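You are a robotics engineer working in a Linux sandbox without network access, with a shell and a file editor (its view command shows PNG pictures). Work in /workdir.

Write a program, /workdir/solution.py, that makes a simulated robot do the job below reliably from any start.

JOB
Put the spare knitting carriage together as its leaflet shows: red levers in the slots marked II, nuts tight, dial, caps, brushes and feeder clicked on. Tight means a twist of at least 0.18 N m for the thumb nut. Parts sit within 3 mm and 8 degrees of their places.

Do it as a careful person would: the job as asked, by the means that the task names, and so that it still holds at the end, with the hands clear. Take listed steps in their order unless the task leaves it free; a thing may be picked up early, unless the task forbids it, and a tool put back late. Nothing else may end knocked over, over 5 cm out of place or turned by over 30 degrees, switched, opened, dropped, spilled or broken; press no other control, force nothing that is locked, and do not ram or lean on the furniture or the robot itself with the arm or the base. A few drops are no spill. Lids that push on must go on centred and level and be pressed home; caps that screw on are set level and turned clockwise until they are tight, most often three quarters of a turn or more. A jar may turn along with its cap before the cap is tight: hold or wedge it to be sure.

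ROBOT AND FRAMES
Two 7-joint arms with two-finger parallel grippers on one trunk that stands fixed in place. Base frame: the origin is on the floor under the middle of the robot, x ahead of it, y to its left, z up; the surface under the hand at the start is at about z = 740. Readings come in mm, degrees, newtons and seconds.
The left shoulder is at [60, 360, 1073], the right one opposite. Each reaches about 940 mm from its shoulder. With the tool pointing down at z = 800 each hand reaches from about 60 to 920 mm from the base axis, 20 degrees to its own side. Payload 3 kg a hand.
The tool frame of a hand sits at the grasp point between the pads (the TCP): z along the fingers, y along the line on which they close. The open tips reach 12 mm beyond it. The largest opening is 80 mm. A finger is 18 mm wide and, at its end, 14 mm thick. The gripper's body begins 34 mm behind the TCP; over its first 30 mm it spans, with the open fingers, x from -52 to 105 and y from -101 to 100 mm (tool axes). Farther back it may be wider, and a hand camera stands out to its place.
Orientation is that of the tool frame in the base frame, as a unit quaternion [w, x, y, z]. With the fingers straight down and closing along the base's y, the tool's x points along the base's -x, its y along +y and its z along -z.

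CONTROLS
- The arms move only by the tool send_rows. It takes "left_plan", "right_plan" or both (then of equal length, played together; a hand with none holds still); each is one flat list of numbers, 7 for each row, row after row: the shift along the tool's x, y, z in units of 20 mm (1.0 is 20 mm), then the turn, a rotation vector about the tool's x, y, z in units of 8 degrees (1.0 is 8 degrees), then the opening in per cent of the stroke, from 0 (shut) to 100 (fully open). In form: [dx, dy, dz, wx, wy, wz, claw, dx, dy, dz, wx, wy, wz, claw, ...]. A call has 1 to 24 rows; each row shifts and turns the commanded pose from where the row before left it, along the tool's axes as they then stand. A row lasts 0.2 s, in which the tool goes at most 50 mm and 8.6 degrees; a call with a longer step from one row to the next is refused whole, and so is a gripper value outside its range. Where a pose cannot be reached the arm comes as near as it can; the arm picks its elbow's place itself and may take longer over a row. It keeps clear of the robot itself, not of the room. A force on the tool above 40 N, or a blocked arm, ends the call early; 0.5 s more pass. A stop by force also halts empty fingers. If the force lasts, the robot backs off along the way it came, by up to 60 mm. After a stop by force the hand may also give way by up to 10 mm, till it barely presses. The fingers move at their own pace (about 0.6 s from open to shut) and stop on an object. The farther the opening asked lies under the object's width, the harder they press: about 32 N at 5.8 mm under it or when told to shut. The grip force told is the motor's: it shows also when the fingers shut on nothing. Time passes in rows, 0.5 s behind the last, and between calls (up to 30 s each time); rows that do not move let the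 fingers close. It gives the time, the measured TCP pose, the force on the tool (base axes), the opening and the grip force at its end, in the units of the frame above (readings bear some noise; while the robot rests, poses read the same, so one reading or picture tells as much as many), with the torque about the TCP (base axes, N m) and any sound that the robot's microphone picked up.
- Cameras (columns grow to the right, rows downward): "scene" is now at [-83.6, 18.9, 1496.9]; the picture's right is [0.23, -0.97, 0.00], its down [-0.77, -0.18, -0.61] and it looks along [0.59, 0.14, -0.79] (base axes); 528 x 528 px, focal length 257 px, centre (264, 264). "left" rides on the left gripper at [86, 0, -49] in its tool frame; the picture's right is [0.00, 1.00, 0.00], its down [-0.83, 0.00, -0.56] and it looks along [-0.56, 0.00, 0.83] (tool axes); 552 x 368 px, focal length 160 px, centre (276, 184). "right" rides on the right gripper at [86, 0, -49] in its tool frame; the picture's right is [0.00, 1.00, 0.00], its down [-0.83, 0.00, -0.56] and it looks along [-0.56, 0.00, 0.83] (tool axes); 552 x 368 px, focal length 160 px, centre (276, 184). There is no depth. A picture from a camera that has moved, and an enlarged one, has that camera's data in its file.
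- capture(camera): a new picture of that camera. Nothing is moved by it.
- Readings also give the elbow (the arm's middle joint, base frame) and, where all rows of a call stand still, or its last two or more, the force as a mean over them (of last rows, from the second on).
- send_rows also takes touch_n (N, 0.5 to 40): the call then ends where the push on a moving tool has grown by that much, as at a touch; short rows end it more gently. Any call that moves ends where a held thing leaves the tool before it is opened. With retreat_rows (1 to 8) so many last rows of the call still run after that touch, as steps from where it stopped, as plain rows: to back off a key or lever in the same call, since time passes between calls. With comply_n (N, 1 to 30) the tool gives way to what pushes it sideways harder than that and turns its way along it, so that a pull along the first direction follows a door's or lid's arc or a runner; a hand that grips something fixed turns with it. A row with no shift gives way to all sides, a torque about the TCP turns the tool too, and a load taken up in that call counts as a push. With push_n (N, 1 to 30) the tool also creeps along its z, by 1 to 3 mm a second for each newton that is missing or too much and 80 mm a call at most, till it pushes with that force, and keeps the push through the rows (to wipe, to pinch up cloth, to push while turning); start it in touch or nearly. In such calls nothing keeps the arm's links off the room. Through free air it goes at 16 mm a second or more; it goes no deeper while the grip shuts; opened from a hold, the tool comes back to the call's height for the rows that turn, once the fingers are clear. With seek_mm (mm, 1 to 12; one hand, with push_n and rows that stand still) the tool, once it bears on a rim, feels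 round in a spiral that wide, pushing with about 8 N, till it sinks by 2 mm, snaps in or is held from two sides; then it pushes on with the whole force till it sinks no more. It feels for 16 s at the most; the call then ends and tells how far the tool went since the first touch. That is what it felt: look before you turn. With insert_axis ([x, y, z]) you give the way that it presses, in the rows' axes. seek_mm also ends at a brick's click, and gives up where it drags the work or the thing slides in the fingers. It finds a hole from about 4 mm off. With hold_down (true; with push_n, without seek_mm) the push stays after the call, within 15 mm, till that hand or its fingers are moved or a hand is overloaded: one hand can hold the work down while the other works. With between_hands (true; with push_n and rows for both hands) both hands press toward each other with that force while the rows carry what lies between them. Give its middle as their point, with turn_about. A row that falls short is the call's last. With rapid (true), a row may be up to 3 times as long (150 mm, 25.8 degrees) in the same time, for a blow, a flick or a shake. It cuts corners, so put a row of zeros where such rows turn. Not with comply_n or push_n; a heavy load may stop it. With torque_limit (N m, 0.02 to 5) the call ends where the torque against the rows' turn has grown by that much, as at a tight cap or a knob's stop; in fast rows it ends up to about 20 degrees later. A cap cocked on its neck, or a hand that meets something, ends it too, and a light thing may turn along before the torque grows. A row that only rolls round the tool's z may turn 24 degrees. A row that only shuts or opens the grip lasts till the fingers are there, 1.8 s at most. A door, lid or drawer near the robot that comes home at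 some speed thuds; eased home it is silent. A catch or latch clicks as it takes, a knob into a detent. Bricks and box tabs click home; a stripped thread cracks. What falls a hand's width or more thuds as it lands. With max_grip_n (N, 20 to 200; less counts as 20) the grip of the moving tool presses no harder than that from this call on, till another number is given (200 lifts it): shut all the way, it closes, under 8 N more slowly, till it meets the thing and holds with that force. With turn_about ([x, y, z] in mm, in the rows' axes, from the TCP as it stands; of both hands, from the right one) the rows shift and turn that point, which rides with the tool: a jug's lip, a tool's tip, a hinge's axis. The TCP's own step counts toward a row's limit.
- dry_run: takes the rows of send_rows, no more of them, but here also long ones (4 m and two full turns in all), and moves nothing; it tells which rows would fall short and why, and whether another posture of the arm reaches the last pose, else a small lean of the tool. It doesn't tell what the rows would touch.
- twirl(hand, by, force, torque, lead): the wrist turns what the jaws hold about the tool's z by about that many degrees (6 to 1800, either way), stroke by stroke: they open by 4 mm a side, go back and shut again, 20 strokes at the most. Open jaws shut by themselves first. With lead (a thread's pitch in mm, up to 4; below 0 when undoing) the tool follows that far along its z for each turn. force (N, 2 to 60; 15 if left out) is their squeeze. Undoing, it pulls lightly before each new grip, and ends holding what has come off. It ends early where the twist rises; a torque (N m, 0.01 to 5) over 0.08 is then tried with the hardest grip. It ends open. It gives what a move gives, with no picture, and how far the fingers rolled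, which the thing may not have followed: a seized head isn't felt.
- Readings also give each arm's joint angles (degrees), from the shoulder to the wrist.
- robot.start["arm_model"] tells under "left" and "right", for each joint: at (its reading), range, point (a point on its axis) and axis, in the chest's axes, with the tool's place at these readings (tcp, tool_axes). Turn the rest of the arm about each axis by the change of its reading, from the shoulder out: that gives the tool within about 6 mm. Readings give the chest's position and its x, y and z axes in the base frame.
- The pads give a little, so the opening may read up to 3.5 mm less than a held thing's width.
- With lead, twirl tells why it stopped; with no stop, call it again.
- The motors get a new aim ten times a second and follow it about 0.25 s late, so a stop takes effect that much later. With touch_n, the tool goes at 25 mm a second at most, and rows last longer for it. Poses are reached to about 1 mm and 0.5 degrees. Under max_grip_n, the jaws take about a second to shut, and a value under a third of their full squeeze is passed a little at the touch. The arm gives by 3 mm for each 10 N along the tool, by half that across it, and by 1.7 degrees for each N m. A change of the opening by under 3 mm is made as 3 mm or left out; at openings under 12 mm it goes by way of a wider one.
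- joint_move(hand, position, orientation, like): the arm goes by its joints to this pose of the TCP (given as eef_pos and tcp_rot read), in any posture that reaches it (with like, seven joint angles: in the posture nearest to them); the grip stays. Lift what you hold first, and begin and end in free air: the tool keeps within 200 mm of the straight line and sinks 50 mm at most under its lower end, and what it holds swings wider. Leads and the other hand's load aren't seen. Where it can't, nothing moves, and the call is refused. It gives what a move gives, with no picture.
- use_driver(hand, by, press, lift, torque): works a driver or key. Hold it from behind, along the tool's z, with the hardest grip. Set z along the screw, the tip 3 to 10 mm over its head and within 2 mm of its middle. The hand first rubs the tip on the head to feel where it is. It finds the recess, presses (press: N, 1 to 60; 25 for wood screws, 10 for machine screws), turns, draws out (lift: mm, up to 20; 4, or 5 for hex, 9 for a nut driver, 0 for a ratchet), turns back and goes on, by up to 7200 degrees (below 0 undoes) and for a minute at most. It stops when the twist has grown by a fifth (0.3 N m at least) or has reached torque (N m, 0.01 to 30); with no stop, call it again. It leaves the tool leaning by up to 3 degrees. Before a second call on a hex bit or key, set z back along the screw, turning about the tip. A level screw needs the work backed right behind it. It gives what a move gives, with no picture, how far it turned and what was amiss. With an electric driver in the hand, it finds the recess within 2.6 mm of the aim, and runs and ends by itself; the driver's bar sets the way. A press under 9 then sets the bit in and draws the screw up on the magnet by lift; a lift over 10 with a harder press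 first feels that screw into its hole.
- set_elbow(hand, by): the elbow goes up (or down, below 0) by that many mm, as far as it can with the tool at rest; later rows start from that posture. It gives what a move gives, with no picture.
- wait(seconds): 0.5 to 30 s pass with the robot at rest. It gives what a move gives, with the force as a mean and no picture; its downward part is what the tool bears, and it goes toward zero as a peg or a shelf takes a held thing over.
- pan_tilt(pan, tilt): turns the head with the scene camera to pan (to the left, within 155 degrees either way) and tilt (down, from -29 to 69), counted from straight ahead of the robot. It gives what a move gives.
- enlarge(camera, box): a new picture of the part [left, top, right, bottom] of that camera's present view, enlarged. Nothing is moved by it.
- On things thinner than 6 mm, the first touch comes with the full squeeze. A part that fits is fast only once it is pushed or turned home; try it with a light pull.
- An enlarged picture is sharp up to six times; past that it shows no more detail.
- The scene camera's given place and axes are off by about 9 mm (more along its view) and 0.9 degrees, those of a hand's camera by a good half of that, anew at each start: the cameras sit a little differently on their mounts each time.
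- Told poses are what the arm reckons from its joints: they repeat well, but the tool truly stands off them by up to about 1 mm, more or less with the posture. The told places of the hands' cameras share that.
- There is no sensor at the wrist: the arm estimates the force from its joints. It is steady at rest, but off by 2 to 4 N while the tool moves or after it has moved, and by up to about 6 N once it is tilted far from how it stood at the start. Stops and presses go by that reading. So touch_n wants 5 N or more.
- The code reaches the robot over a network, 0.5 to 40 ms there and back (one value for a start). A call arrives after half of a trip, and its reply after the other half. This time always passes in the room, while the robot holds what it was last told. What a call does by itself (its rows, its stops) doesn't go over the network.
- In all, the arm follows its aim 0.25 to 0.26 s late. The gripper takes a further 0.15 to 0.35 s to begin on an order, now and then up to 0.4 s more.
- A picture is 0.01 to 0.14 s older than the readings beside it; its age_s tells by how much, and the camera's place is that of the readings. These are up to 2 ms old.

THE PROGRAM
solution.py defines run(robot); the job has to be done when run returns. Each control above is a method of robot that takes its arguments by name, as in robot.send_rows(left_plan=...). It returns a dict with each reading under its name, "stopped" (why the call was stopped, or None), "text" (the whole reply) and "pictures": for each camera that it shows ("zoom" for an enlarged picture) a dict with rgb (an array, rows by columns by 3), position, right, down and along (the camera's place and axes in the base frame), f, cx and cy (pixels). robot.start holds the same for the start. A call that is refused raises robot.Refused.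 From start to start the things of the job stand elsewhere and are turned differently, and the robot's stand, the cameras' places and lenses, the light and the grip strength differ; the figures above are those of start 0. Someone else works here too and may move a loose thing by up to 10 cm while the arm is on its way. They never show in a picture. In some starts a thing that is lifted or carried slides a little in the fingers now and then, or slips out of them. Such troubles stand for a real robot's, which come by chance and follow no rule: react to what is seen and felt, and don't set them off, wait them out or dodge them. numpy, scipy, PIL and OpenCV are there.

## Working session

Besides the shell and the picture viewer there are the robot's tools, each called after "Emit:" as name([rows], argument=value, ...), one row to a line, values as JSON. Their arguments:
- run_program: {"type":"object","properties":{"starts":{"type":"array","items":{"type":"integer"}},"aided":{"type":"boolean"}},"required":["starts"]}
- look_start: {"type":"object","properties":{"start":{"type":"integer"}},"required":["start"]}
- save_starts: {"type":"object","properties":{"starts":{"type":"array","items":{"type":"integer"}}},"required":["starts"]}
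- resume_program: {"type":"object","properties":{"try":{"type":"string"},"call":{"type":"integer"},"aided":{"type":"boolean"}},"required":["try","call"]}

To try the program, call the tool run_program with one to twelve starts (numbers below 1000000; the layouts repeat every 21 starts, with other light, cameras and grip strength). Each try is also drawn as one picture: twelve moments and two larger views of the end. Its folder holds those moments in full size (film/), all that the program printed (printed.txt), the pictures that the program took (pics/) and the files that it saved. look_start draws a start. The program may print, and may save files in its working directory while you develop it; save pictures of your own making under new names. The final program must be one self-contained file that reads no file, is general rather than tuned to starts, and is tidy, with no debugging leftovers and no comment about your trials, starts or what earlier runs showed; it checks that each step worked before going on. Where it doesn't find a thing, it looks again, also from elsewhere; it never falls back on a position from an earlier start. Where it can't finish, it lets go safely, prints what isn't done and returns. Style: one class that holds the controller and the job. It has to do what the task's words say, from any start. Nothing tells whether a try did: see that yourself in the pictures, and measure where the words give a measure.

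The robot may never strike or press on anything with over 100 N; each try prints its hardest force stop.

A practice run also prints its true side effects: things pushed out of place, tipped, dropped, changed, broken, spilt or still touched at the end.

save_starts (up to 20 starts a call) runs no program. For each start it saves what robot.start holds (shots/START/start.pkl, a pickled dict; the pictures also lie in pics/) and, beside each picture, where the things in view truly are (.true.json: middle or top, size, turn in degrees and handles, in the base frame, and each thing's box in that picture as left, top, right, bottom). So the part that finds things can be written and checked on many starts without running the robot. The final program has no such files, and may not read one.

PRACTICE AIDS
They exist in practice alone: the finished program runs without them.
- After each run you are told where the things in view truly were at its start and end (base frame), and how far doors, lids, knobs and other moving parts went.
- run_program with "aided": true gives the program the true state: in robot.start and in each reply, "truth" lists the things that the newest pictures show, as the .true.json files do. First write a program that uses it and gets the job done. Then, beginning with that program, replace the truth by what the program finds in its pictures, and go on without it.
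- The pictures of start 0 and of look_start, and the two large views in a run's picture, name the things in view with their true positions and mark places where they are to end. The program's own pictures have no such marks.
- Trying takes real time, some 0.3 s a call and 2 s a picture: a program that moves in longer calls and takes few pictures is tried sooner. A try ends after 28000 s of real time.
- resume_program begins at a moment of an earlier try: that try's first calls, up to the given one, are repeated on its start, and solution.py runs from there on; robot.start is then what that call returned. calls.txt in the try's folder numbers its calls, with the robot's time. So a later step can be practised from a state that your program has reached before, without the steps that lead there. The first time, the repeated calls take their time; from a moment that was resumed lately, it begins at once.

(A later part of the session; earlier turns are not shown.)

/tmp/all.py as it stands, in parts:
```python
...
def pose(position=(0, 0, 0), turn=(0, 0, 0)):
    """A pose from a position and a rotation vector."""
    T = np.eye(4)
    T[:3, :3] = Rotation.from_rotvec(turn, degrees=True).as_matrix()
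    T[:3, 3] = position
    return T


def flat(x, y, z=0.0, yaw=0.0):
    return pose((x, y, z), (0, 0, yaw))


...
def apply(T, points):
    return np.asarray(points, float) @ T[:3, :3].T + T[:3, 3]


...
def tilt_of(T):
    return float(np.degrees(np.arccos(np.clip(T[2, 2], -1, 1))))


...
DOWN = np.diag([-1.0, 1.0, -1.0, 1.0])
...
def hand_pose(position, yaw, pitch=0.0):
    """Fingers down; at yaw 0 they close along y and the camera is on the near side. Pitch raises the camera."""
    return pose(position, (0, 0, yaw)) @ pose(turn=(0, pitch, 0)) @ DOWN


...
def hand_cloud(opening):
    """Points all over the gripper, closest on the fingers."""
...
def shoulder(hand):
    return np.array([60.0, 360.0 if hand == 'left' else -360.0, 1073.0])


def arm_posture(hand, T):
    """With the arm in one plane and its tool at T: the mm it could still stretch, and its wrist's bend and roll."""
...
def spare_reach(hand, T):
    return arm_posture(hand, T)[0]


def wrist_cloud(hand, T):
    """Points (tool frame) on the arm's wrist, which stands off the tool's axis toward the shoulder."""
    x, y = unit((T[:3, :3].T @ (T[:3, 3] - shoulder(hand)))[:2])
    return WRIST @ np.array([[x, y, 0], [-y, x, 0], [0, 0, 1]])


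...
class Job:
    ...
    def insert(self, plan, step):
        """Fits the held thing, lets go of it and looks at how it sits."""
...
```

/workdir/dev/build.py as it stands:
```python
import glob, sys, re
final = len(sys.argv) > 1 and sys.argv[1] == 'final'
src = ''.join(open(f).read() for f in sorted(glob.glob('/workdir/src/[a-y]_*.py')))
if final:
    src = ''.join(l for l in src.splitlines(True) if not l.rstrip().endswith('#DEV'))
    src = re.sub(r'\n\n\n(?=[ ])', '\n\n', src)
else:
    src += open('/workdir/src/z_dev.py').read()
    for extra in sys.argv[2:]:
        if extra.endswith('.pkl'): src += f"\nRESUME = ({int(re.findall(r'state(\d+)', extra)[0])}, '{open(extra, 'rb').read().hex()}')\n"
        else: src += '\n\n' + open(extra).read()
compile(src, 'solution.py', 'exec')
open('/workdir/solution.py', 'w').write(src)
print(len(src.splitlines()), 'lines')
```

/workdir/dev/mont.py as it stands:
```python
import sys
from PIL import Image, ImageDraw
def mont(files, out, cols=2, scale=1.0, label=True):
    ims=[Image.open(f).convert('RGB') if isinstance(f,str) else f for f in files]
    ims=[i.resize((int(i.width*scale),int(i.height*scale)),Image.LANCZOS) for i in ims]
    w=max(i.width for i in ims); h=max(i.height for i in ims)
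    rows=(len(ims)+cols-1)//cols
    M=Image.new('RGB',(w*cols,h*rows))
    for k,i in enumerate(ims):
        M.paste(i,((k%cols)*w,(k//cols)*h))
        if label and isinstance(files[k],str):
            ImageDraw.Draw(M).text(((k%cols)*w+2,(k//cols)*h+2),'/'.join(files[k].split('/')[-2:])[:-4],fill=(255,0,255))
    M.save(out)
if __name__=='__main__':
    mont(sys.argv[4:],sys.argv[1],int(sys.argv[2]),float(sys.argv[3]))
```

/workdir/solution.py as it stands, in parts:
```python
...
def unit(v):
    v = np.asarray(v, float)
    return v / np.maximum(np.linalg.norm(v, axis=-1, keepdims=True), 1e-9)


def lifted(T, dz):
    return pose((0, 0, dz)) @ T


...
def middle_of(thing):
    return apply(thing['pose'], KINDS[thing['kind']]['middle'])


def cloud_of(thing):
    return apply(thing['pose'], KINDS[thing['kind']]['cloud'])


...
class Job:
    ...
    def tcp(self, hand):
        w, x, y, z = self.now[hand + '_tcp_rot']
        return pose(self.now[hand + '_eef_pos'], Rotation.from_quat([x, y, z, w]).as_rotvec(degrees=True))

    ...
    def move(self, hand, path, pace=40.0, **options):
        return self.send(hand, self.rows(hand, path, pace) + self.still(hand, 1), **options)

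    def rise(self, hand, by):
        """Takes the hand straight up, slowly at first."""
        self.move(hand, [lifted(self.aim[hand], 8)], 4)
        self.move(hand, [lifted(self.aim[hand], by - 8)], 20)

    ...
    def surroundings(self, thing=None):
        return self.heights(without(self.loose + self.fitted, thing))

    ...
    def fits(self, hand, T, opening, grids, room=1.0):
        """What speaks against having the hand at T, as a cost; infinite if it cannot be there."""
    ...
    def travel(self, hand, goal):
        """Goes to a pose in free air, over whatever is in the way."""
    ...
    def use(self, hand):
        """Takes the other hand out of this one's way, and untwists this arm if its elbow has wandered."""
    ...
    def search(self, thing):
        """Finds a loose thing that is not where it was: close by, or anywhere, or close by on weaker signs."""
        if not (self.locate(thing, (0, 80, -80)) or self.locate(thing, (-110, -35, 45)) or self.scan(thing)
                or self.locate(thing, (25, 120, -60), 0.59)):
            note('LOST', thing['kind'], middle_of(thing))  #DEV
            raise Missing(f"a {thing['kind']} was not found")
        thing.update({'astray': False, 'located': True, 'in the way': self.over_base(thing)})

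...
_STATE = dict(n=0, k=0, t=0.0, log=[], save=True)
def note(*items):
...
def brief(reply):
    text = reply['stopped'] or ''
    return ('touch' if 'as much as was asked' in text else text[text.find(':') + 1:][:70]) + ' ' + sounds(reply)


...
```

```bash
cd /workdir && python3 dev/mont.py /tmp/m.png 3 1 runs/030_start52/f226.jpg runs/030_start47/f680.jpg runs/030_start47/f681.jpg runs/030_start47/f722.jpg runs/030_start53/f779.jpg runs/030_start53/f780.jpg; sed -n 165,204p runs/030_start47/notes.txt | cut -c1-200; sed -n 232,250p runs/030_start47/notes.txt | cut -c1-200
```

```text
397  676s down [-0.81 0.46 0.24] F [-0.30 1.60 7.50] w 24.70  
401  681s seated [-1.22 0.99] 0.11 share 0.93 score 0.73
401  681s stroke left 119.00 from 70.55
424  763s nut at [-1.05 0.23 1.45] [[1.14 0.95] [1.45 0.96] [4.90 0.23]]
424  763s MOVE 16 nut fetch right cost 20.58 [-15 0 0] from [870.01 -344.23 740.38] to [695.00 -105.00 740.38] tilts 0.00 0.00
429  772s sight score 0.89 share 0.91 moved [3.19 0.04 -0.36] tilt 0.00
433  778s closed 24.80 of 26 at [-0.75 -0.58 -0.14] F [2.00 -1.00 -1.00] 28.80
436  787s put down [0.43 -0.60 -0.36] [0.60 -1.50 0.00] 24.80  
439  792s MOVE 16 nut fit right cost 3.29 [0 0 0] from [695.00 -105.00 740.38] to [570.61 191.88 770.41] tilts 0.00 0.03
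442  794s sight score 0.93 share 0.88 moved [-0.07 0.30 -0.14] tilt 0.01
446  801s closed 25.20 of 26 at [0.17 -0.79 -0.03] F [0.70 -1.00 -0.10] 28.60
447  801s held [0.88 0.97] vs plan [-0.64 0.33 0.33] [-0.00 -0.05 -0.07]
451  808s slide 0.11 [-0.03 -0.04 0.03] [0.05 -0.15 -0.09] scores 1.85 [1.74 1.74 1.74 1.74 0.64 0.63 0.60] width 25.20
452  808s carriage [-1.14 -0.45 0.41] 0.06 share 0.28
453  808s pin [-0.75 -0.51 0.00] share 0.89
455  813s down [0.46 0.17 6.06] F [0.20 -0.60 -1.10] w 25.20 touch 
459  816s slide 0.11 [-0.02 -0.04 0.02] [0.04 -0.20 -0.01] scores 1.85 [1.75 1.75 1.75 1.74 0.67 0.69 0.61] width 25.20
460  816s carriage [-1.27 0.33 0.48] 0.20 share 0.26
461  816s pin [-0.40 -0.30 -0.00] share 0.80
463  821s down [0.18 -0.20 6.16] F [0.60 -0.80 -0.40] w 25.20 touch 
464  827s down [-3.42 0.20 -0.84] F [-0.40 -1.50 -0.70] w 25.20  it sank and bears again, or is held from two sides; the commanded pos the right tool went since the first touch: [-3.6, 0.3, -7.0]
468  831s seated [-3.44 0.57] -0.27 share 0.85 score 0.59
480  844s leads nut [[0.84 0.08 568.28 192.38 780.51] [0.66 53.17 582.39 248.86 806.48] [0.60 11.93 536.25 89.99 786.92] [0.53 19.93 535.09 232.78 786.77] [0.46 61.94 614.73 154.20 817.51] [0.20 19.81
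483  865s leads nut [[0.88 0.39 568.28 192.43 780.60]]
487  875s leads nut [[0.87 0.21 568.22 192.42 780.71]]
487  875s LOCATED nut 0.87 tilt 0.21 yaw 26.07 [568.22 192.42 780.71]
487  875s stroke left 124.00 from 48.78
510  965s nut at [-1.49 0.59 0.89] [[0.89 0.92] [1.20 0.90] [6.83 0.26]]
510  965s stroke left 119.00 from 70.50
541 1007s twist 0.45 idle [-0.05 -0.05 -0.01 0.00 -0.03] [-0.03 -0.04 -0.01 0.00 0.05 0.03 0.13 0.09 0.05 0.08 0.08 0.08 0.15 0.35 0.26 0.29 0.51 0.40 0.16] F [2.40 1.30 0.30] 28.90 
568 1037s twist 0.37 idle [0.01 0.08 0.05 0.02 -0.04] [0.04 0.37 0.36 0.46 0.30 0.23 0.13 -0.06 -0.01 0.28 0.30 0.23 0.16 0.28 0.24 0.00 0.12 0.32 0.19] F [3.00 1.10 0.10] 29.00 
573 1045s nut at [-1.36 0.59 0.59] [[0.59 0.96] [0.86 0.91] [5.63 0.27]]
573 1045s stroke left 124.00 from 48.79
604 1087s twist 0.03 idle [0.01 0.01 0.06 0.09 0.06] [0.07 0.05 0.02 0.01 0.03 0.01 0.01 -0.05 0.06 -0.06 -0.01 -0.04 0.05 0.09 0.05 0.07 0.04 -0.03 0.00] F [0.30 -0.10 0.70] 28.90 
633 1124s twist 0.29 idle [0.07 0.04 0.06 0.04 -0.01] [0.08 0.09 0.15 0.14 0.32 0.29 0.36 0.15 0.15 0.05 -0.08 0.09 0.27 0.22 0.30 0.16 0.15 0.12 0.10] F [-0.90 -0.40 -0.10] 28.70 
660 1155s twist 0.37 idle [0.04 0.02 -0.01 -0.06 0.12] [0.27 0.22 0.19 0.14 -0.01 0.14 0.39 0.43 0.35 0.31 0.09 0.02 0.00 0.33 0.15 0.35 0.18 0.10 0.17] F [-1.40 0.40 4.00] 28.90 
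665 1164s nut at [-1.92 1.35 0.23] [[0.23 0.93] [2.25 0.26] [6.75 0.24]]
665 1164s MOVE 17 feeder fit right cost 2.14 [0 0 0] from [695.34 -254.25 740.38] to [544.46 148.97 764.39] tilts 0.01 0.03
670 1171s sight score 0.72 share 1.00 moved [1.65 0.41 -0.26] tilt 0.00
674 1178s closed 19.20 of 20 at [0.21 -0.66 -0.61] F [-0.10 -1.50 -1.90] 28.80
731 1256s pin [-0.00 0.54 -0.00] share 0.73
733 1261s down [0.20 -0.40 1.62] F [-0.70 2.10 9.50] w 19.00  
733 1261s down [0.20 -0.40 1.62] F [-0.70 2.10 9.50] w 19.00  
734 1264s down [0.30 -0.10 -0.88] F [-0.70 0.30 2.40] w 19.00 touch heard: snap
738 1268s seated [0.10 0.49] -0.17 share 0.99 score 0.62
738 1268s MOVE 18 brush fit left cost 0.12 [0 0 0] from [333.32 -237.65 740.18] to [543.71 229.37 764.43] tilts 0.01 0.03
741 1272s sight score 0.77 share 0.97 moved [1.91 -0.61 -0.11] tilt 0.00
745 1279s closed 15.00 of 16 at [0.78 -0.54 0.23] F [1.50 -0.10 1.20] 28.80
746 1279s held [0.96 0.92] vs plan [0.02 0.33 -0.50] [0.56 -0.73 0.49]
750 1288s slide 0.51 [-0.23 0.06 0.12] [0.16 -0.69 0.10] scores 1.73 [1.31 1.30 1.33 1.31 1.00 0.90 0.93] width 15.00
751 1288s carriage [0.06 -0.57 -0.05] 0.09 share 0.69
752 1288s pin [-0.37 1.03 -0.00] share 0.88
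754 1293s down [0.19 -0.44 1.38] F [1.50 0.80 7.90] w 15.00  
755 1295s down [0.09 -0.54 -0.82] F [4.30 -1.60 -4.90] w 15.10 touch heard: snap
759 1300s seated [-0.16 0.69] -0.04 share 0.80 score 0.62
759 1300s MOVE 19 brush fit right cost 2.11 [0 0 0] from [743.53 -193.94 740.14] to [544.98 66.80 764.36] tilts 0.01 0.03
764 1308s sight score 0.77 share 1.00 moved [1.82 1.05 -0.41] tilt 0.01
768 1315s closed 15.30 of 16 at [0.05 0.09 -0.33] F [0.60 -1.30 -0.50] 29.20
769 1315s held [0.96 0.90] vs plan [-0.10 0.37 -0.32] [-0.04 -0.16 0.27]
```

View /tmp/m.png

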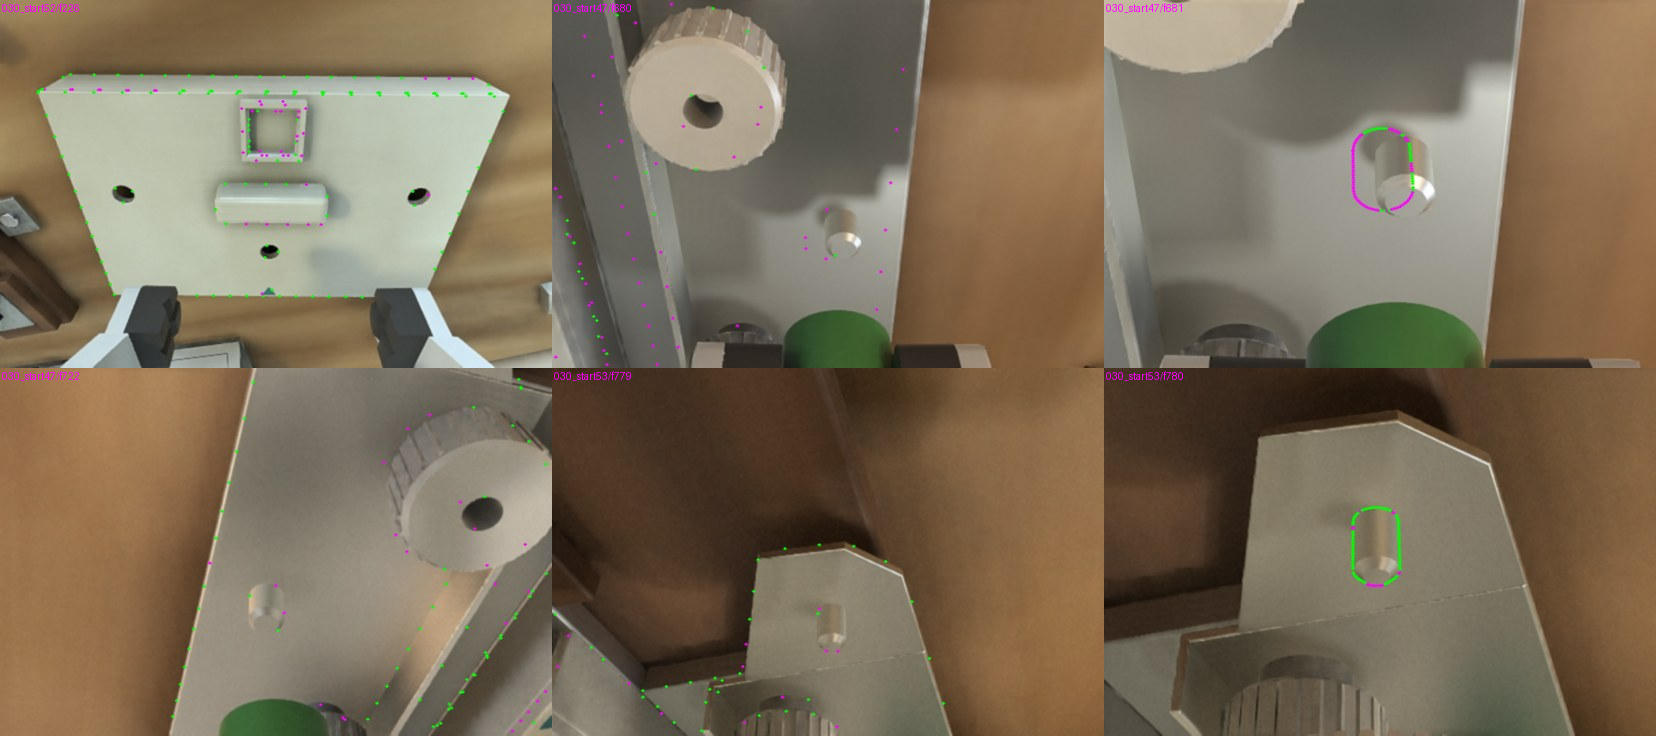

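```bash
cd /workdir && grep -E "MOVE.* fit |carriage|seated|pushed|base \[" runs/030_start47/notes.txt | sed -E 's/cost.*to \[/to [/; s/tilts.*//' | cut -c1-120 | head -70; for r in runs/030_*; do grep -E " carriage " $r/notes.txt | awk -v r=$r '$NF<0.55 {print r, $0}'; done
```

```text
 45   69s base [639.46 150.27 762.38] -0.15 leaflet [157.78 4.61 -22.00] -0.26
 45   69s MOVE 0 stitch cam fit right to [633.56 186.29 762.39] 
 58  119s carriage [-1.87 0.19 -0.97] 0.13 share 0.91
 64  128s seated [-0.37 -0.50] 0.03 share 0.91 score 0.84
 64  128s MOVE 1 stitch cam fit right to [631.67 114.48 762.36] 
 76  144s carriage [-0.33 0.03 -0.84] -0.00 share 0.85
 82  153s seated [-0.14 -0.66] 0.09 share 0.98 score 0.99
 82  153s MOVE 2 raising cam fit left to [691.35 150.48 762.37] 
 97  180s carriage [2.06 -0.21 0.20] -0.10 share 0.88
103  190s seated [0.07 0.39] -0.12 share 0.99 score 0.99
103  190s MOVE 3 hold lever fit left to [630.60 238.41 762.41] 
117  213s carriage [-0.04 -0.11 0.57] -0.11 share 0.85
124  220s carriage [-0.16 -0.01 0.31] 0.06 share 0.84
130  229s seated [-0.80 -0.08] -0.14 share 0.80 score 0.94
130  229s MOVE 4 hold lever fit right to [629.87 62.30 762.34] 
145  254s carriage [-1.41 0.16 -0.30] -0.05 share 0.74
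151  263s seated [-0.51 -0.42] 0.31 share 0.89 score 0.91
151  263s MOVE 5 slip lever fit left to [698.14 238.18 762.40] 
166  289s carriage [1.35 0.26 0.14] 0.06 share 0.71
172  298s seated [-0.54 0.12] -0.41 share 0.81 score 0.89
172  298s MOVE 6 slip lever fit right to [698.99 62.44 762.33] 
187  322s carriage [-1.14 0.20 -0.62] 0.20 share 0.85
193  332s seated [-0.06 0.84] 0.02 share 0.81 score 0.91
193  332s MOVE 7 cover fit left to [637.79 150.60 762.38] 
210  359s carriage [1.09 0.33 0.45] 0.14 share 0.74
216  370s seated [0.62 -0.13] 0.24 share 0.74 score 0.63
216  370s MOVE 8 tripper fit left to [708.31 151.25 786.39] 
228  385s carriage [-0.19 0.41 0.47] 0.06 share 0.71
234  394s seated [0.25 0.03] -0.25 share 0.82 score 0.89
234  394s MOVE 9 ring fit left to [638.69 151.26 786.38] 
246  412s carriage [0.12 -0.98 0.26] -0.04 share 0.88
252  423s seated [-0.53 -0.10] 0.04 share 0.95 score 0.98
252  423s MOVE 10 dial fit left to [638.82 150.28 794.38] 
264  440s carriage [0.55 -0.02 0.09] -0.15 share 0.69
272  455s seated [0.20 -0.70] 0.50 share 0.93 score 0.64
272  455s MOVE 11 handle fit left to [675.37 150.29 786.37] 
284  473s carriage [-0.60 -0.77 0.17] -0.02 share 0.76
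290  484s seated [0.20 0.27] 0.17 share 0.87 score 0.32
290  484s MOVE 12 cap fit left to [674.74 217.52 794.40] 
303  505s carriage [-0.38 -0.51 0.16] -0.35 share 0.65
311  518s seated [1.17 0.54] -0.15 share 0.98 score 0.99
311  518s MOVE 13 cap fit right to [673.58 81.01 794.34] 
325  538s carriage [-0.56 1.24 -0.36] 0.46 share 0.68
333  550s seated [0.81 -0.17] 0.41 share 1.00 score 0.92
333  550s MOVE 14 sinker plate fit left to [565.86 150.02 762.39] 
347  573s carriage [2.26 -0.29 0.44] 0.10 share 0.66
350  580s pushed [-5.50 1.50 1.50]
354  585s seated [1.84 -0.05] -0.27 share 0.83 score 0.74
374  640s MOVE 15 nut fit left to [568.30 106.73 770.37] 
386  663s carriage [2.11 -0.42 -0.66] -0.30 share 0.66
394  671s carriage [-0.10 -0.43 -0.69] -0.13 share 0.70
401  681s seated [-1.22 0.99] 0.11 share 0.93 score 0.73
439  792s MOVE 16 nut fit right to [570.61 191.88 770.41] 
452  808s carriage [-1.14 -0.45 0.41] 0.06 share 0.28
460  816s carriage [-1.27 0.33 0.48] 0.20 share 0.26
468  831s seated [-3.44 0.57] -0.27 share 0.85 score 0.59
665 1164s MOVE 17 feeder fit right to [544.46 148.97 764.39] 
680 1185s carriage [0.98 -0.24 0.20] -0.17 share 0.28
688 1192s carriage [0.67 -0.27 0.11] 0.05 share 0.28
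697 1206s carriage [1.06 -0.32 0.03] -0.30 share 0.25
708 1230s MOVE 17 feeder fit left to [544.46 148.97 764.39] 
722 1248s carriage [-1.95 -0.46 -0.27] 0.23 share 0.72
730 1256s carriage [-0.33 -0.15 -0.05] 0.30 share 0.75
738 1268s seated [0.10 0.49] -0.17 share 0.99 score 0.62
738 1268s MOVE 18 brush fit left to [543.71 229.37 764.43] 
751 1288s carriage [0.06 -0.57 -0.05] 0.09 share 0.69
759 1300s seated [-0.16 0.69] -0.04 share 0.80 score 0.62
759 1300s MOVE 19 brush fit right to [544.98 66.80 764.36] 
773 1320s carriage [-1.54 2.31 -0.74] 0.16 share 0.54
781 1332s seated [0.13 -1.23] 0.17 share 0.86 score 0.66
runs/030_start47 452  808s carriage [-1.14 -0.45 0.41] 0.06 share 0.28
runs/030_start47 460  816s carriage [-1.27 0.33 0.48] 0.20 share 0.26
runs/030_start47 680 1185s carriage [0.98 -0.24 0.20] -0.17 share 0.28
runs/030_start47 688 1192s carriage [0.67 -0.27 0.11] 0.05 share 0.28
runs/030_start47 697 1206s carriage [1.06 -0.32 0.03] -0.30 share 0.25
runs/030_start47 773 1320s carriage [-1.54 2.31 -0.74] 0.16 share 0.54
runs/030_start54 430  734s carriage [-1.29 0.16 0.10] 0.13 share 0.49
runs/030_start54 438  742s carriage [-1.11 0.38 0.12] 0.12 share 0.45
runs/030_start54 447  756s carriage [-1.46 -0.10 0.16] -0.31 share 0.39
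runs/030_start56 231  385s carriage [-0.07 0.28 0.17] -0.23 share 0.51
```

```bash
cd /workdir/dev && cat > /tmp/far2.py <<'E'
import sys; sys.path.insert(0,'/workdir/dev')
from lib import *
from scipy.optimize import brentq
S=shoulder('right')
for opening in (0,80):
  cloud=hand_cloud(opening)
  tips=np.array([(x,y,12) for x in (-9,9) for y in (-opening/2-15,-opening/2,opening/2,opening/2+15)])
  for h in (8,15):
    res=[]
    for yaw,pitch,roll in itertools.product(range(-70,71,10),range(20,76,5),range(-40,41,5)):
        R=flat(0,0,0,yaw)@pose(turn=(roll,0,0))@hand_pose((0,0,0),0,pitch)
        if R[2,0]<0 and 0: continue
        t=apply(R,tips)
        for k in range(8):
            if t[k,2]>min(t[j,2] for j in range(8) if (tips[j,1]>0)==(tips[k,1]>0))+0.5: continue
            if apply(R,cloud[::7])[:,2].min()<t[k,2]-h+3: continue
            def T(r): return pose(np.array([60+r,-360,740+h])-t[k])@R
            f=lambda r: spare_reach('right',T(r))-2
            if f(700)<0: continue
            r=brentq(f,700,1100)
            if apply(T(r),wrist_cloud('right',T(r)))[:,2].min()<748: continue
            res.append((round(r),yaw,pitch,roll,round(tilt_of(DOWN@T(r))),tuple(tips[k]),np.round(arm_posture('right',T(r)))))
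    res.sort(key=lambda a:-a[0]); print(opening,h)
    for a in res[:4]: print('  ',a)
    for lim in (60,):
        for a in [a for a in res if a[4]<=lim][:3]: print('  <=',lim,a)
E
python3 /tmp/far2.py
```

```text
0 8
   (843, 70, 20, -30, 36, (np.float64(-9.0), np.float64(15.0), np.float64(12.0)), array([ 2., 48.,  2.]))
   (833, 70, 25, -30, 38, (np.float64(-9.0), np.float64(15.0), np.float64(12.0)), array([ 2., 52., -0.]))
   (832, -70, 20, 25, 32, (np.float64(-9.0), np.float64(-15.0), np.float64(12.0)), array([  2.,  52., -96.]))
   (832, 70, 20, -25, 32, (np.float64(-9.0), np.float64(15.0), np.float64(12.0)), array([ 2., 52.,  6.]))
  <= 60 (843, 70, 20, -30, 36, (np.float64(-9.0), np.float64(15.0), np.float64(12.0)), array([ 2., 48.,  2.]))
  <= 60 (833, 70, 25, -30, 38, (np.float64(-9.0), np.float64(15.0), np.float64(12.0)), array([ 2., 52., -0.]))
  <= 60 (832, -70, 20, 25, 32, (np.float64(-9.0), np.float64(-15.0), np.float64(12.0)), array([  2.,  52., -96.]))
0 15
   (855, -70, 20, 25, 32, (np.float64(-9.0), np.float64(15.0), np.float64(12.0)), array([  2.,  52., -95.]))
   (855, 70, 20, -35, 40, (np.float64(-9.0), np.float64(15.0), np.float64(12.0)), array([ 2., 44., -1.]))
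   (855, 70, 20, -30, 36, (np.float64(-9.0), np.float64(0.0), np.float64(12.0)), array([ 2., 48.,  2.]))
   (855, 70, 20, -30, 36, (np.float64(-9.0), np.float64(0.0), np.float64(12.0)), array([ 2., 48.,  2.]))
  <= 60 (855, -70, 20, 25, 32, (np.float64(-9.0), np.float64(15.0), np.float64(12.0)), array([  2.,  52., -95.]))
  <= 60 (855, 70, 20, -35, 40, (np.float64(-9.0), np.float64(15.0), np.float64(12.0)), array([ 2., 44., -1.]))
  <= 60 (855, 70, 20, -30, 36, (np.float64(-9.0), np.float64(0.0), np.float64(12.0)), array([ 2., 48.,  2.]))
80 8
   (840, -70, 20, 40, 44, (np.float64(-9.0), np.float64(-55.0), np.float64(12.0)), array([  2.,  41., -86.]))
   (840, 70, 20, -40, 44, (np.float64(-9.0), np.float64(55.0), np.float64(12.0)), array([ 2., 41., -4.]))
   (830, -70, 25, 40, 46, (np.float64(-9.0), np.float64(-55.0), np.float64(12.0)), array([  2.,  46., -83.]))
   (830, 70, 25, -40, 46, (np.float64(-9.0), np.float64(55.0), np.float64(12.0)), array([ 2., 46., -7.]))
  <= 60 (840, -70, 20, 40, 44, (np.float64(-9.0), np.float64(-55.0), np.float64(12.0)), array([  2.,  41., -86.]))
  <= 60 (840, 70, 20, -40, 44, (np.float64(-9.0), np.float64(55.0), np.float64(12.0)), array([ 2., 41., -4.]))
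  <= 60 (830, -70, 25, 40, 46, (np.float64(-9.0), np.float64(-55.0), np.float64(12.0)), array([  2.,  46., -83.]))
80 15
   (841, -70, 20, 40, 44, (np.float64(-9.0), np.float64(-55.0), np.float64(12.0)), array([  2.,  41., -86.]))
   (841, 70, 20, -40, 44, (np.float64(-9.0), np.float64(55.0), np.float64(12.0)), array([ 2., 41., -4.]))
   (832, -70, 25, 40, 46, (np.float64(-9.0), np.float64(-55.0), np.float64(12.0)), array([  2.,  46., -84.]))
   (832, 70, 25, -40, 46, (np.float64(-9.0), np.float64(55.0), np.float64(12.0)), array([ 2., 46., -6.]))
  <= 60 (841, -70, 20, 40, 44, (np.float64(-9.0), np.float64(-55.0), np.float64(12.0)), array([  2.,  41., -86.]))
  <= 60 (841, 70, 20, -40, 44, (np.float64(-9.0), np.float64(55.0), np.float64(12.0)), array([ 2., 41., -4.]))
  <= 60 (832, -70, 25, 40, 46, (np.float64(-9.0), np.float64(-55.0), np.float64(12.0)), array([  2.,  46., -84.]))
```

```bash
cd /workdir/dev && sed -i 's/range(-70,71,10)/range(110,251,10)/' /tmp/far2.py && sed -i 's/tuple(tips\[k\])/tips[k].tolist()/' /tmp/far2.py && python3 /tmp/far2.py
```

```text
0 8
   (898, 210, 50, 5, 50, [-9.0, 15.0, 12.0], array([   2.,   16., -165.]))
   (898, 220, 50, 10, 51, [-9.0, 15.0, 12.0], array([   2.,   20., -150.]))
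   (897, 210, 45, 10, 46, [-9.0, 15.0, 12.0], array([   2.,   15., -172.]))
   (896, 150, 50, 0, 50, [-9.0, -15.0, 12.0], array([ 2., 19., 76.]))
  <= 60 (898, 210, 50, 5, 50, [-9.0, 15.0, 12.0], array([   2.,   16., -165.]))
  <= 60 (898, 220, 50, 10, 51, [-9.0, 15.0, 12.0], array([   2.,   20., -150.]))
  <= 60 (897, 210, 45, 10, 46, [-9.0, 15.0, 12.0], array([   2.,   15., -172.]))
0 15
   (902, 210, 50, 10, 51, [-9.0, 15.0, 12.0], array([   2.,   12., -164.]))
   (902, 220, 50, 15, 52, [-9.0, 15.0, 12.0], array([   2.,   17., -148.]))
   (901, 210, 45, 15, 47, [-9.0, 15.0, 12.0], array([   2.,   12., -173.]))
   (901, 220, 40, 20, 44, [-9.0, 15.0, 12.0], array([   2.,   17., -162.]))
  <= 60 (902, 210, 50, 10, 51, [-9.0, 15.0, 12.0], array([   2.,   12., -164.]))
  <= 60 (902, 220, 50, 15, 52, [-9.0, 15.0, 12.0], array([   2.,   17., -148.]))
  <= 60 (901, 210, 45, 15, 47, [-9.0, 15.0, 12.0], array([   2.,   12., -173.]))
80 8
   (919, 140, 55, 0, 55, [-9.0, -55.0, 12.0], array([ 2., 25., 60.]))
   (919, 220, 55, 0, 55, [-9.0, 55.0, 12.0], array([   2.,   25., -150.]))
   (917, 150, 60, 15, 61, [-9.0, -55.0, 12.0], array([ 2., 22., 72.]))
   (917, 210, 60, -15, 61, [-9.0, 55.0, 12.0], array([   2.,   22., -162.]))
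  <= 60 (919, 140, 55, 0, 55, [-9.0, -55.0, 12.0], array([ 2., 25., 60.]))
  <= 60 (919, 220, 55, 0, 55, [-9.0, 55.0, 12.0], array([   2.,   25., -150.]))
  <= 60 (916, 140, 50, 0, 50, [-9.0, -55.0, 12.0], array([ 2., 27., 67.]))
80 15
   (921, 140, 55, 0, 55, [-9.0, -55.0, 12.0], array([ 2., 25., 61.]))
   (921, 140, 60, 5, 60, [-9.0, -55.0, 12.0], array([ 2., 27., 58.]))
   (921, 150, 60, 10, 61, [-9.0, -55.0, 12.0], array([ 2., 19., 69.]))
   (921, 150, 70, 25, 72, [-9.0, -55.0, 12.0], array([ 2., 22., 66.]))
  <= 60 (921, 140, 55, 0, 55, [-9.0, -55.0, 12.0], array([ 2., 25., 61.]))
  <= 60 (921, 140, 60, 5, 60, [-9.0, -55.0, 12.0], array([ 2., 27., 58.]))
  <= 60 (921, 220, 55, 0, 55, [-9.0, 55.0, 12.0], array([   2.,   25., -151.]))
```

```bash
cd /workdir && ls runs/030_start49/state0*.pkl && cat > dev/x_drag.py <<'E'
def _tasks(self):
    if not _STATE.get('done'):
        _STATE['done'] = True
        yield 'drag', _drag, self
def _drag(self):
    thing = next(t for t in self.loose if t['kind'] == 'stitch cam')
    for attempt in range(2):
        hand, cloud = 'right', cloud_of(thing)
        out = unit((middle_of(thing) - shoulder(hand)) * (1, 1, 0))
        grids, best = self.surroundings(thing), None
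        for back, side, pitch, turn in itertools.product(range(0, 14, 3), (1, -1), (55, 45), (25, 40)):
            P = np.append(middle_of(thing)[:2], cloud[:, 2].max()) - back * out
            T = hand_pose(P, np.degrees(np.arctan2(out[1], out[0])) + 180 + side * turn, pitch) @ pose((9, -side * 47, -12))
            c = self.fits(hand, T, 80, grids) + 3 * back
            if c < np.inf and (best is None or c < best[0]): best = c, T, back, side, pitch, turn
        note('drag', best and best[2:], best and arm_posture(hand, best[1]), middle_of(thing))
        T = best[1]
        self.use(hand); self.claw[hand] = 80
        self.travel(hand, pose(-10 * out) @ lifted(T, 40))
        self.move(hand, [lifted(T, 24)], 5)
        s = self.move(hand, [lifted(T, 6), lifted(T, -4)], 2, touch_n=7)
        note('down', self.tcp(hand)[:3, 3] - T[:3, 3], self.now[hand + '_contact_force'], brief(self.now))
        self.robot.capture(camera=hand)
        for k in range(2):
            s = self.move(hand, [pose(-20 * out + (0, 0, -1.0 * (k == 0))) @ self.aim[hand]], 3)
            note('drawn', self.tcp(hand)[:3, 3] - T[:3, 3], self.now[hand + '_contact_force'], brief(self.now))
            self.robot.capture(camera=hand)
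        self.rise(hand, 50)
        self.search(thing)
Job.tasks = _tasks
E
cp solution.py /tmp/solution_030.py; python3 dev/build.py dev dev/x_drag.py runs/030_start49/state118.pkl; sed -n 116,120p runs/030_start49/calls.txt | cut -c1-200
```

```text
runs/030_start49/state045.pkl
runs/030_start49/state067.pkl
runs/030_start49/state072.pkl
runs/030_start49/state088.pkl
2306 lines
116 250.7 s send_rows
117 252.0 s send_rows
118 253.3 s send_rows
119 254.1 s dry_run
120 257.0 s send_rows
```

Emit:
resume_program(try="030_start49", call=118)

```text
start 49: the program ran to its end; ended at 374 s after 59 calls; force stops 0; side effects: none; picture: runs/031_start49/film.png
truly, at the start (base frame, mm): raising cam middle [482.0, 220.0, 747.0], turned 146.0 degrees; stitch cam middle [402.0, -131.0, 747.0], turned -81.0 degrees; stitch cam middle [881.0, -92.0, 747.0], turned -125.0 degrees; loose hold lever middle [378.0, 56.0, 756.0], turned 25.0 degrees; loose slip lever middle [891.0, -192.0, 756.0], turned -131.0 degrees; loose hold lever middle [499.0, 5.0, 756.0], turned 25.0 degrees; loose slip lever middle [733.0, -65.0, 756.0], turned 74.0 degrees; carriage cover middle [615.0, 491.0, 759.0], turned -95.0 degrees; dial ring middle [602.0, -243.0, 744.0], turned -27.0 degrees; loose carriage handle middle [863.0, 521.0, 766.0], turned 82.0 degrees; counter tripper middle [741.0, -272.0, 749.0], turned 177.0 degrees; sinker plate middle [394.0, 459.0, 758.0], turned 76.0 degrees; numbered dial middle [699.0, -350.0, 748.0], turned -39.0 degrees; handle cap middle [384.0, -226.0, 748.0], turned 129.0 degrees; handle cap middle [448.0, 113.0, 748.0], turned 124.0 degrees; thumb nut middle [400.0, -41.0, 750.0], turned -18.0 degrees
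truly, at the end (base frame, mm): raising cam middle [482.0, 220.0, 747.0], turned 146.0 degrees; stitch cam middle [633.0, 186.0, 769.0], turned -91.0 degrees; stitch cam middle [888.0, -161.0, 748.0], turned -129.0 degrees; loose hold lever middle [378.0, 56.0, 756.0], turned 25.0 degrees; loose slip lever middle [695.0, -180.0, 756.0], turned -132.0 degrees; loose hold lever middle [499.0, 5.0, 756.0], turned 25.0 degrees; loose slip lever middle [733.0, -65.0, 756.0], turned 74.0 degrees; carriage cover middle [615.0, 491.0, 759.0], turned -95.0 degrees; dial ring middle [602.0, -243.0, 744.0], turned -27.0 degrees; loose carriage handle middle [863.0, 521.0, 766.0], turned 82.0 degrees; counter tripper middle [741.0, -272.0, 749.0], turned 177.0 degrees; sinker plate middle [394.0, 459.0, 758.0], turned 76.0 degrees; numbered dial middle [699.0, -350.0, 748.0], turned -39.0 degrees; handle cap middle [384.0, -226.0, 748.0], turned 129.0 degrees; handle cap middle [448.0, 113.0, 748.0], turned 124.0 degrees; thumb nut middle [400.0, -41.0, 750.0], turned -18.0 degrees
The carriage is put together.
```

```bash
cd /workdir && cat runs/031_start49/notes.txt | cut -c1-220; ls runs/031_start49/pics | head -40
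```

```text
118    0s base [639.40 149.94 761.92] 0.01 leaflet [135.20 44.66 -22.00] 0.74
118    0s stock 19 slip lever(695,-180) ring(604,-243) cap(449,113) dial(700,-350) nut(612,-159) cap(385,-226) stitch cam(949,-147) raising cam(483,220) nut(401,-40) tripper(742,-264) hold lever(500,5) hold lever(379,57)
118    0s drag [6 -1 55 40] [9.79 20.58 60.35] [948.70 -147.34 747.42]
122  264s down [0.72 0.50 -0.08] [-1.50 1.30 3.20] touch 
124  267s drawn [-18.78 -3.60 -0.38] [1.40 1.00 4.80]  
126  269s drawn [-37.98 -7.90 -0.38] [0.00 2.20 5.40]  
137  278s leads stitch cam [[1.06 0.25 918.54 -154.41 747.54] [1.06 0.16 918.10 -154.53 748.11] [1.06 0.13 919.11 -154.29 746.77] [0.67 3.24 905.28 -159.25 763.45]]
141  292s leads stitch cam [[1.04 0.28 919.02 -154.21 747.03] [1.04 0.33 919.07 -154.21 746.97]]
146  305s leads stitch cam [[1.05 0.34 918.89 -154.26 747.04] [1.05 0.52 918.93 -154.26 746.95]]
146  305s LOCATED stitch cam 1.05 tilt 0.34 yaw -38.82 [918.87 -154.22 747.42]
146  305s drag [0 -1 45 40] [26.80 19.26 71.75] [918.87 -154.22 747.42]
151  328s down [1.52 0.32 0.13] [-1.50 1.20 4.10] touch 
153  330s drawn [-17.98 -3.58 -0.27] [-0.60 1.20 4.90]  
155  332s drawn [-37.68 -8.68 0.03] [-0.60 0.80 2.10]  
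166  341s leads stitch cam [[1.06 0.40 888.72 -160.98 745.57] [1.06 0.84 886.93 -161.41 748.48] [1.06 0.25 888.31 -161.07 746.25] [1.05 0.17 888.94 -160.92 745.31]]
170  352s leads stitch cam [[1.05 0.70 887.90 -161.12 747.05] [1.05 0.88 888.00 -161.04 746.92]]
175  363s leads stitch cam [[1.06 0.73 887.93 -161.10 747.02] [1.05 0.58 887.95 -161.09 746.96]]
175  363s LOCATED stitch cam 1.06 tilt 0.73 yaw -39.63 [887.95 -161.19 747.42]
177  374s END real 116.81 cpu 47.60
149_right.json
149_right.png
151_right.json
151_right.png
153_right.json
153_right.png
160_zoom.json
160_zoom.png
161_zoom.json
161_zoom.png
162_zoom.json
162_zoom.png
163_zoom.json
163_zoom.png
164_zoom.json
164_zoom.png
168_zoom.json
168_zoom.png
169_zoom.json
169_zoom.png
173_zoom.json
173_zoom.png
174_zoom.json
174_zoom.png
182_right.json
182_right.png
184_right.json
184_right.png
186_right.json
186_right.png
192_zoom.json
192_zoom.png
193_zoom.json
193_zoom.png
194_zoom.json
194_zoom.png
195_zoom.json
195_zoom.png
196_zoom.json
196_zoom.png
```

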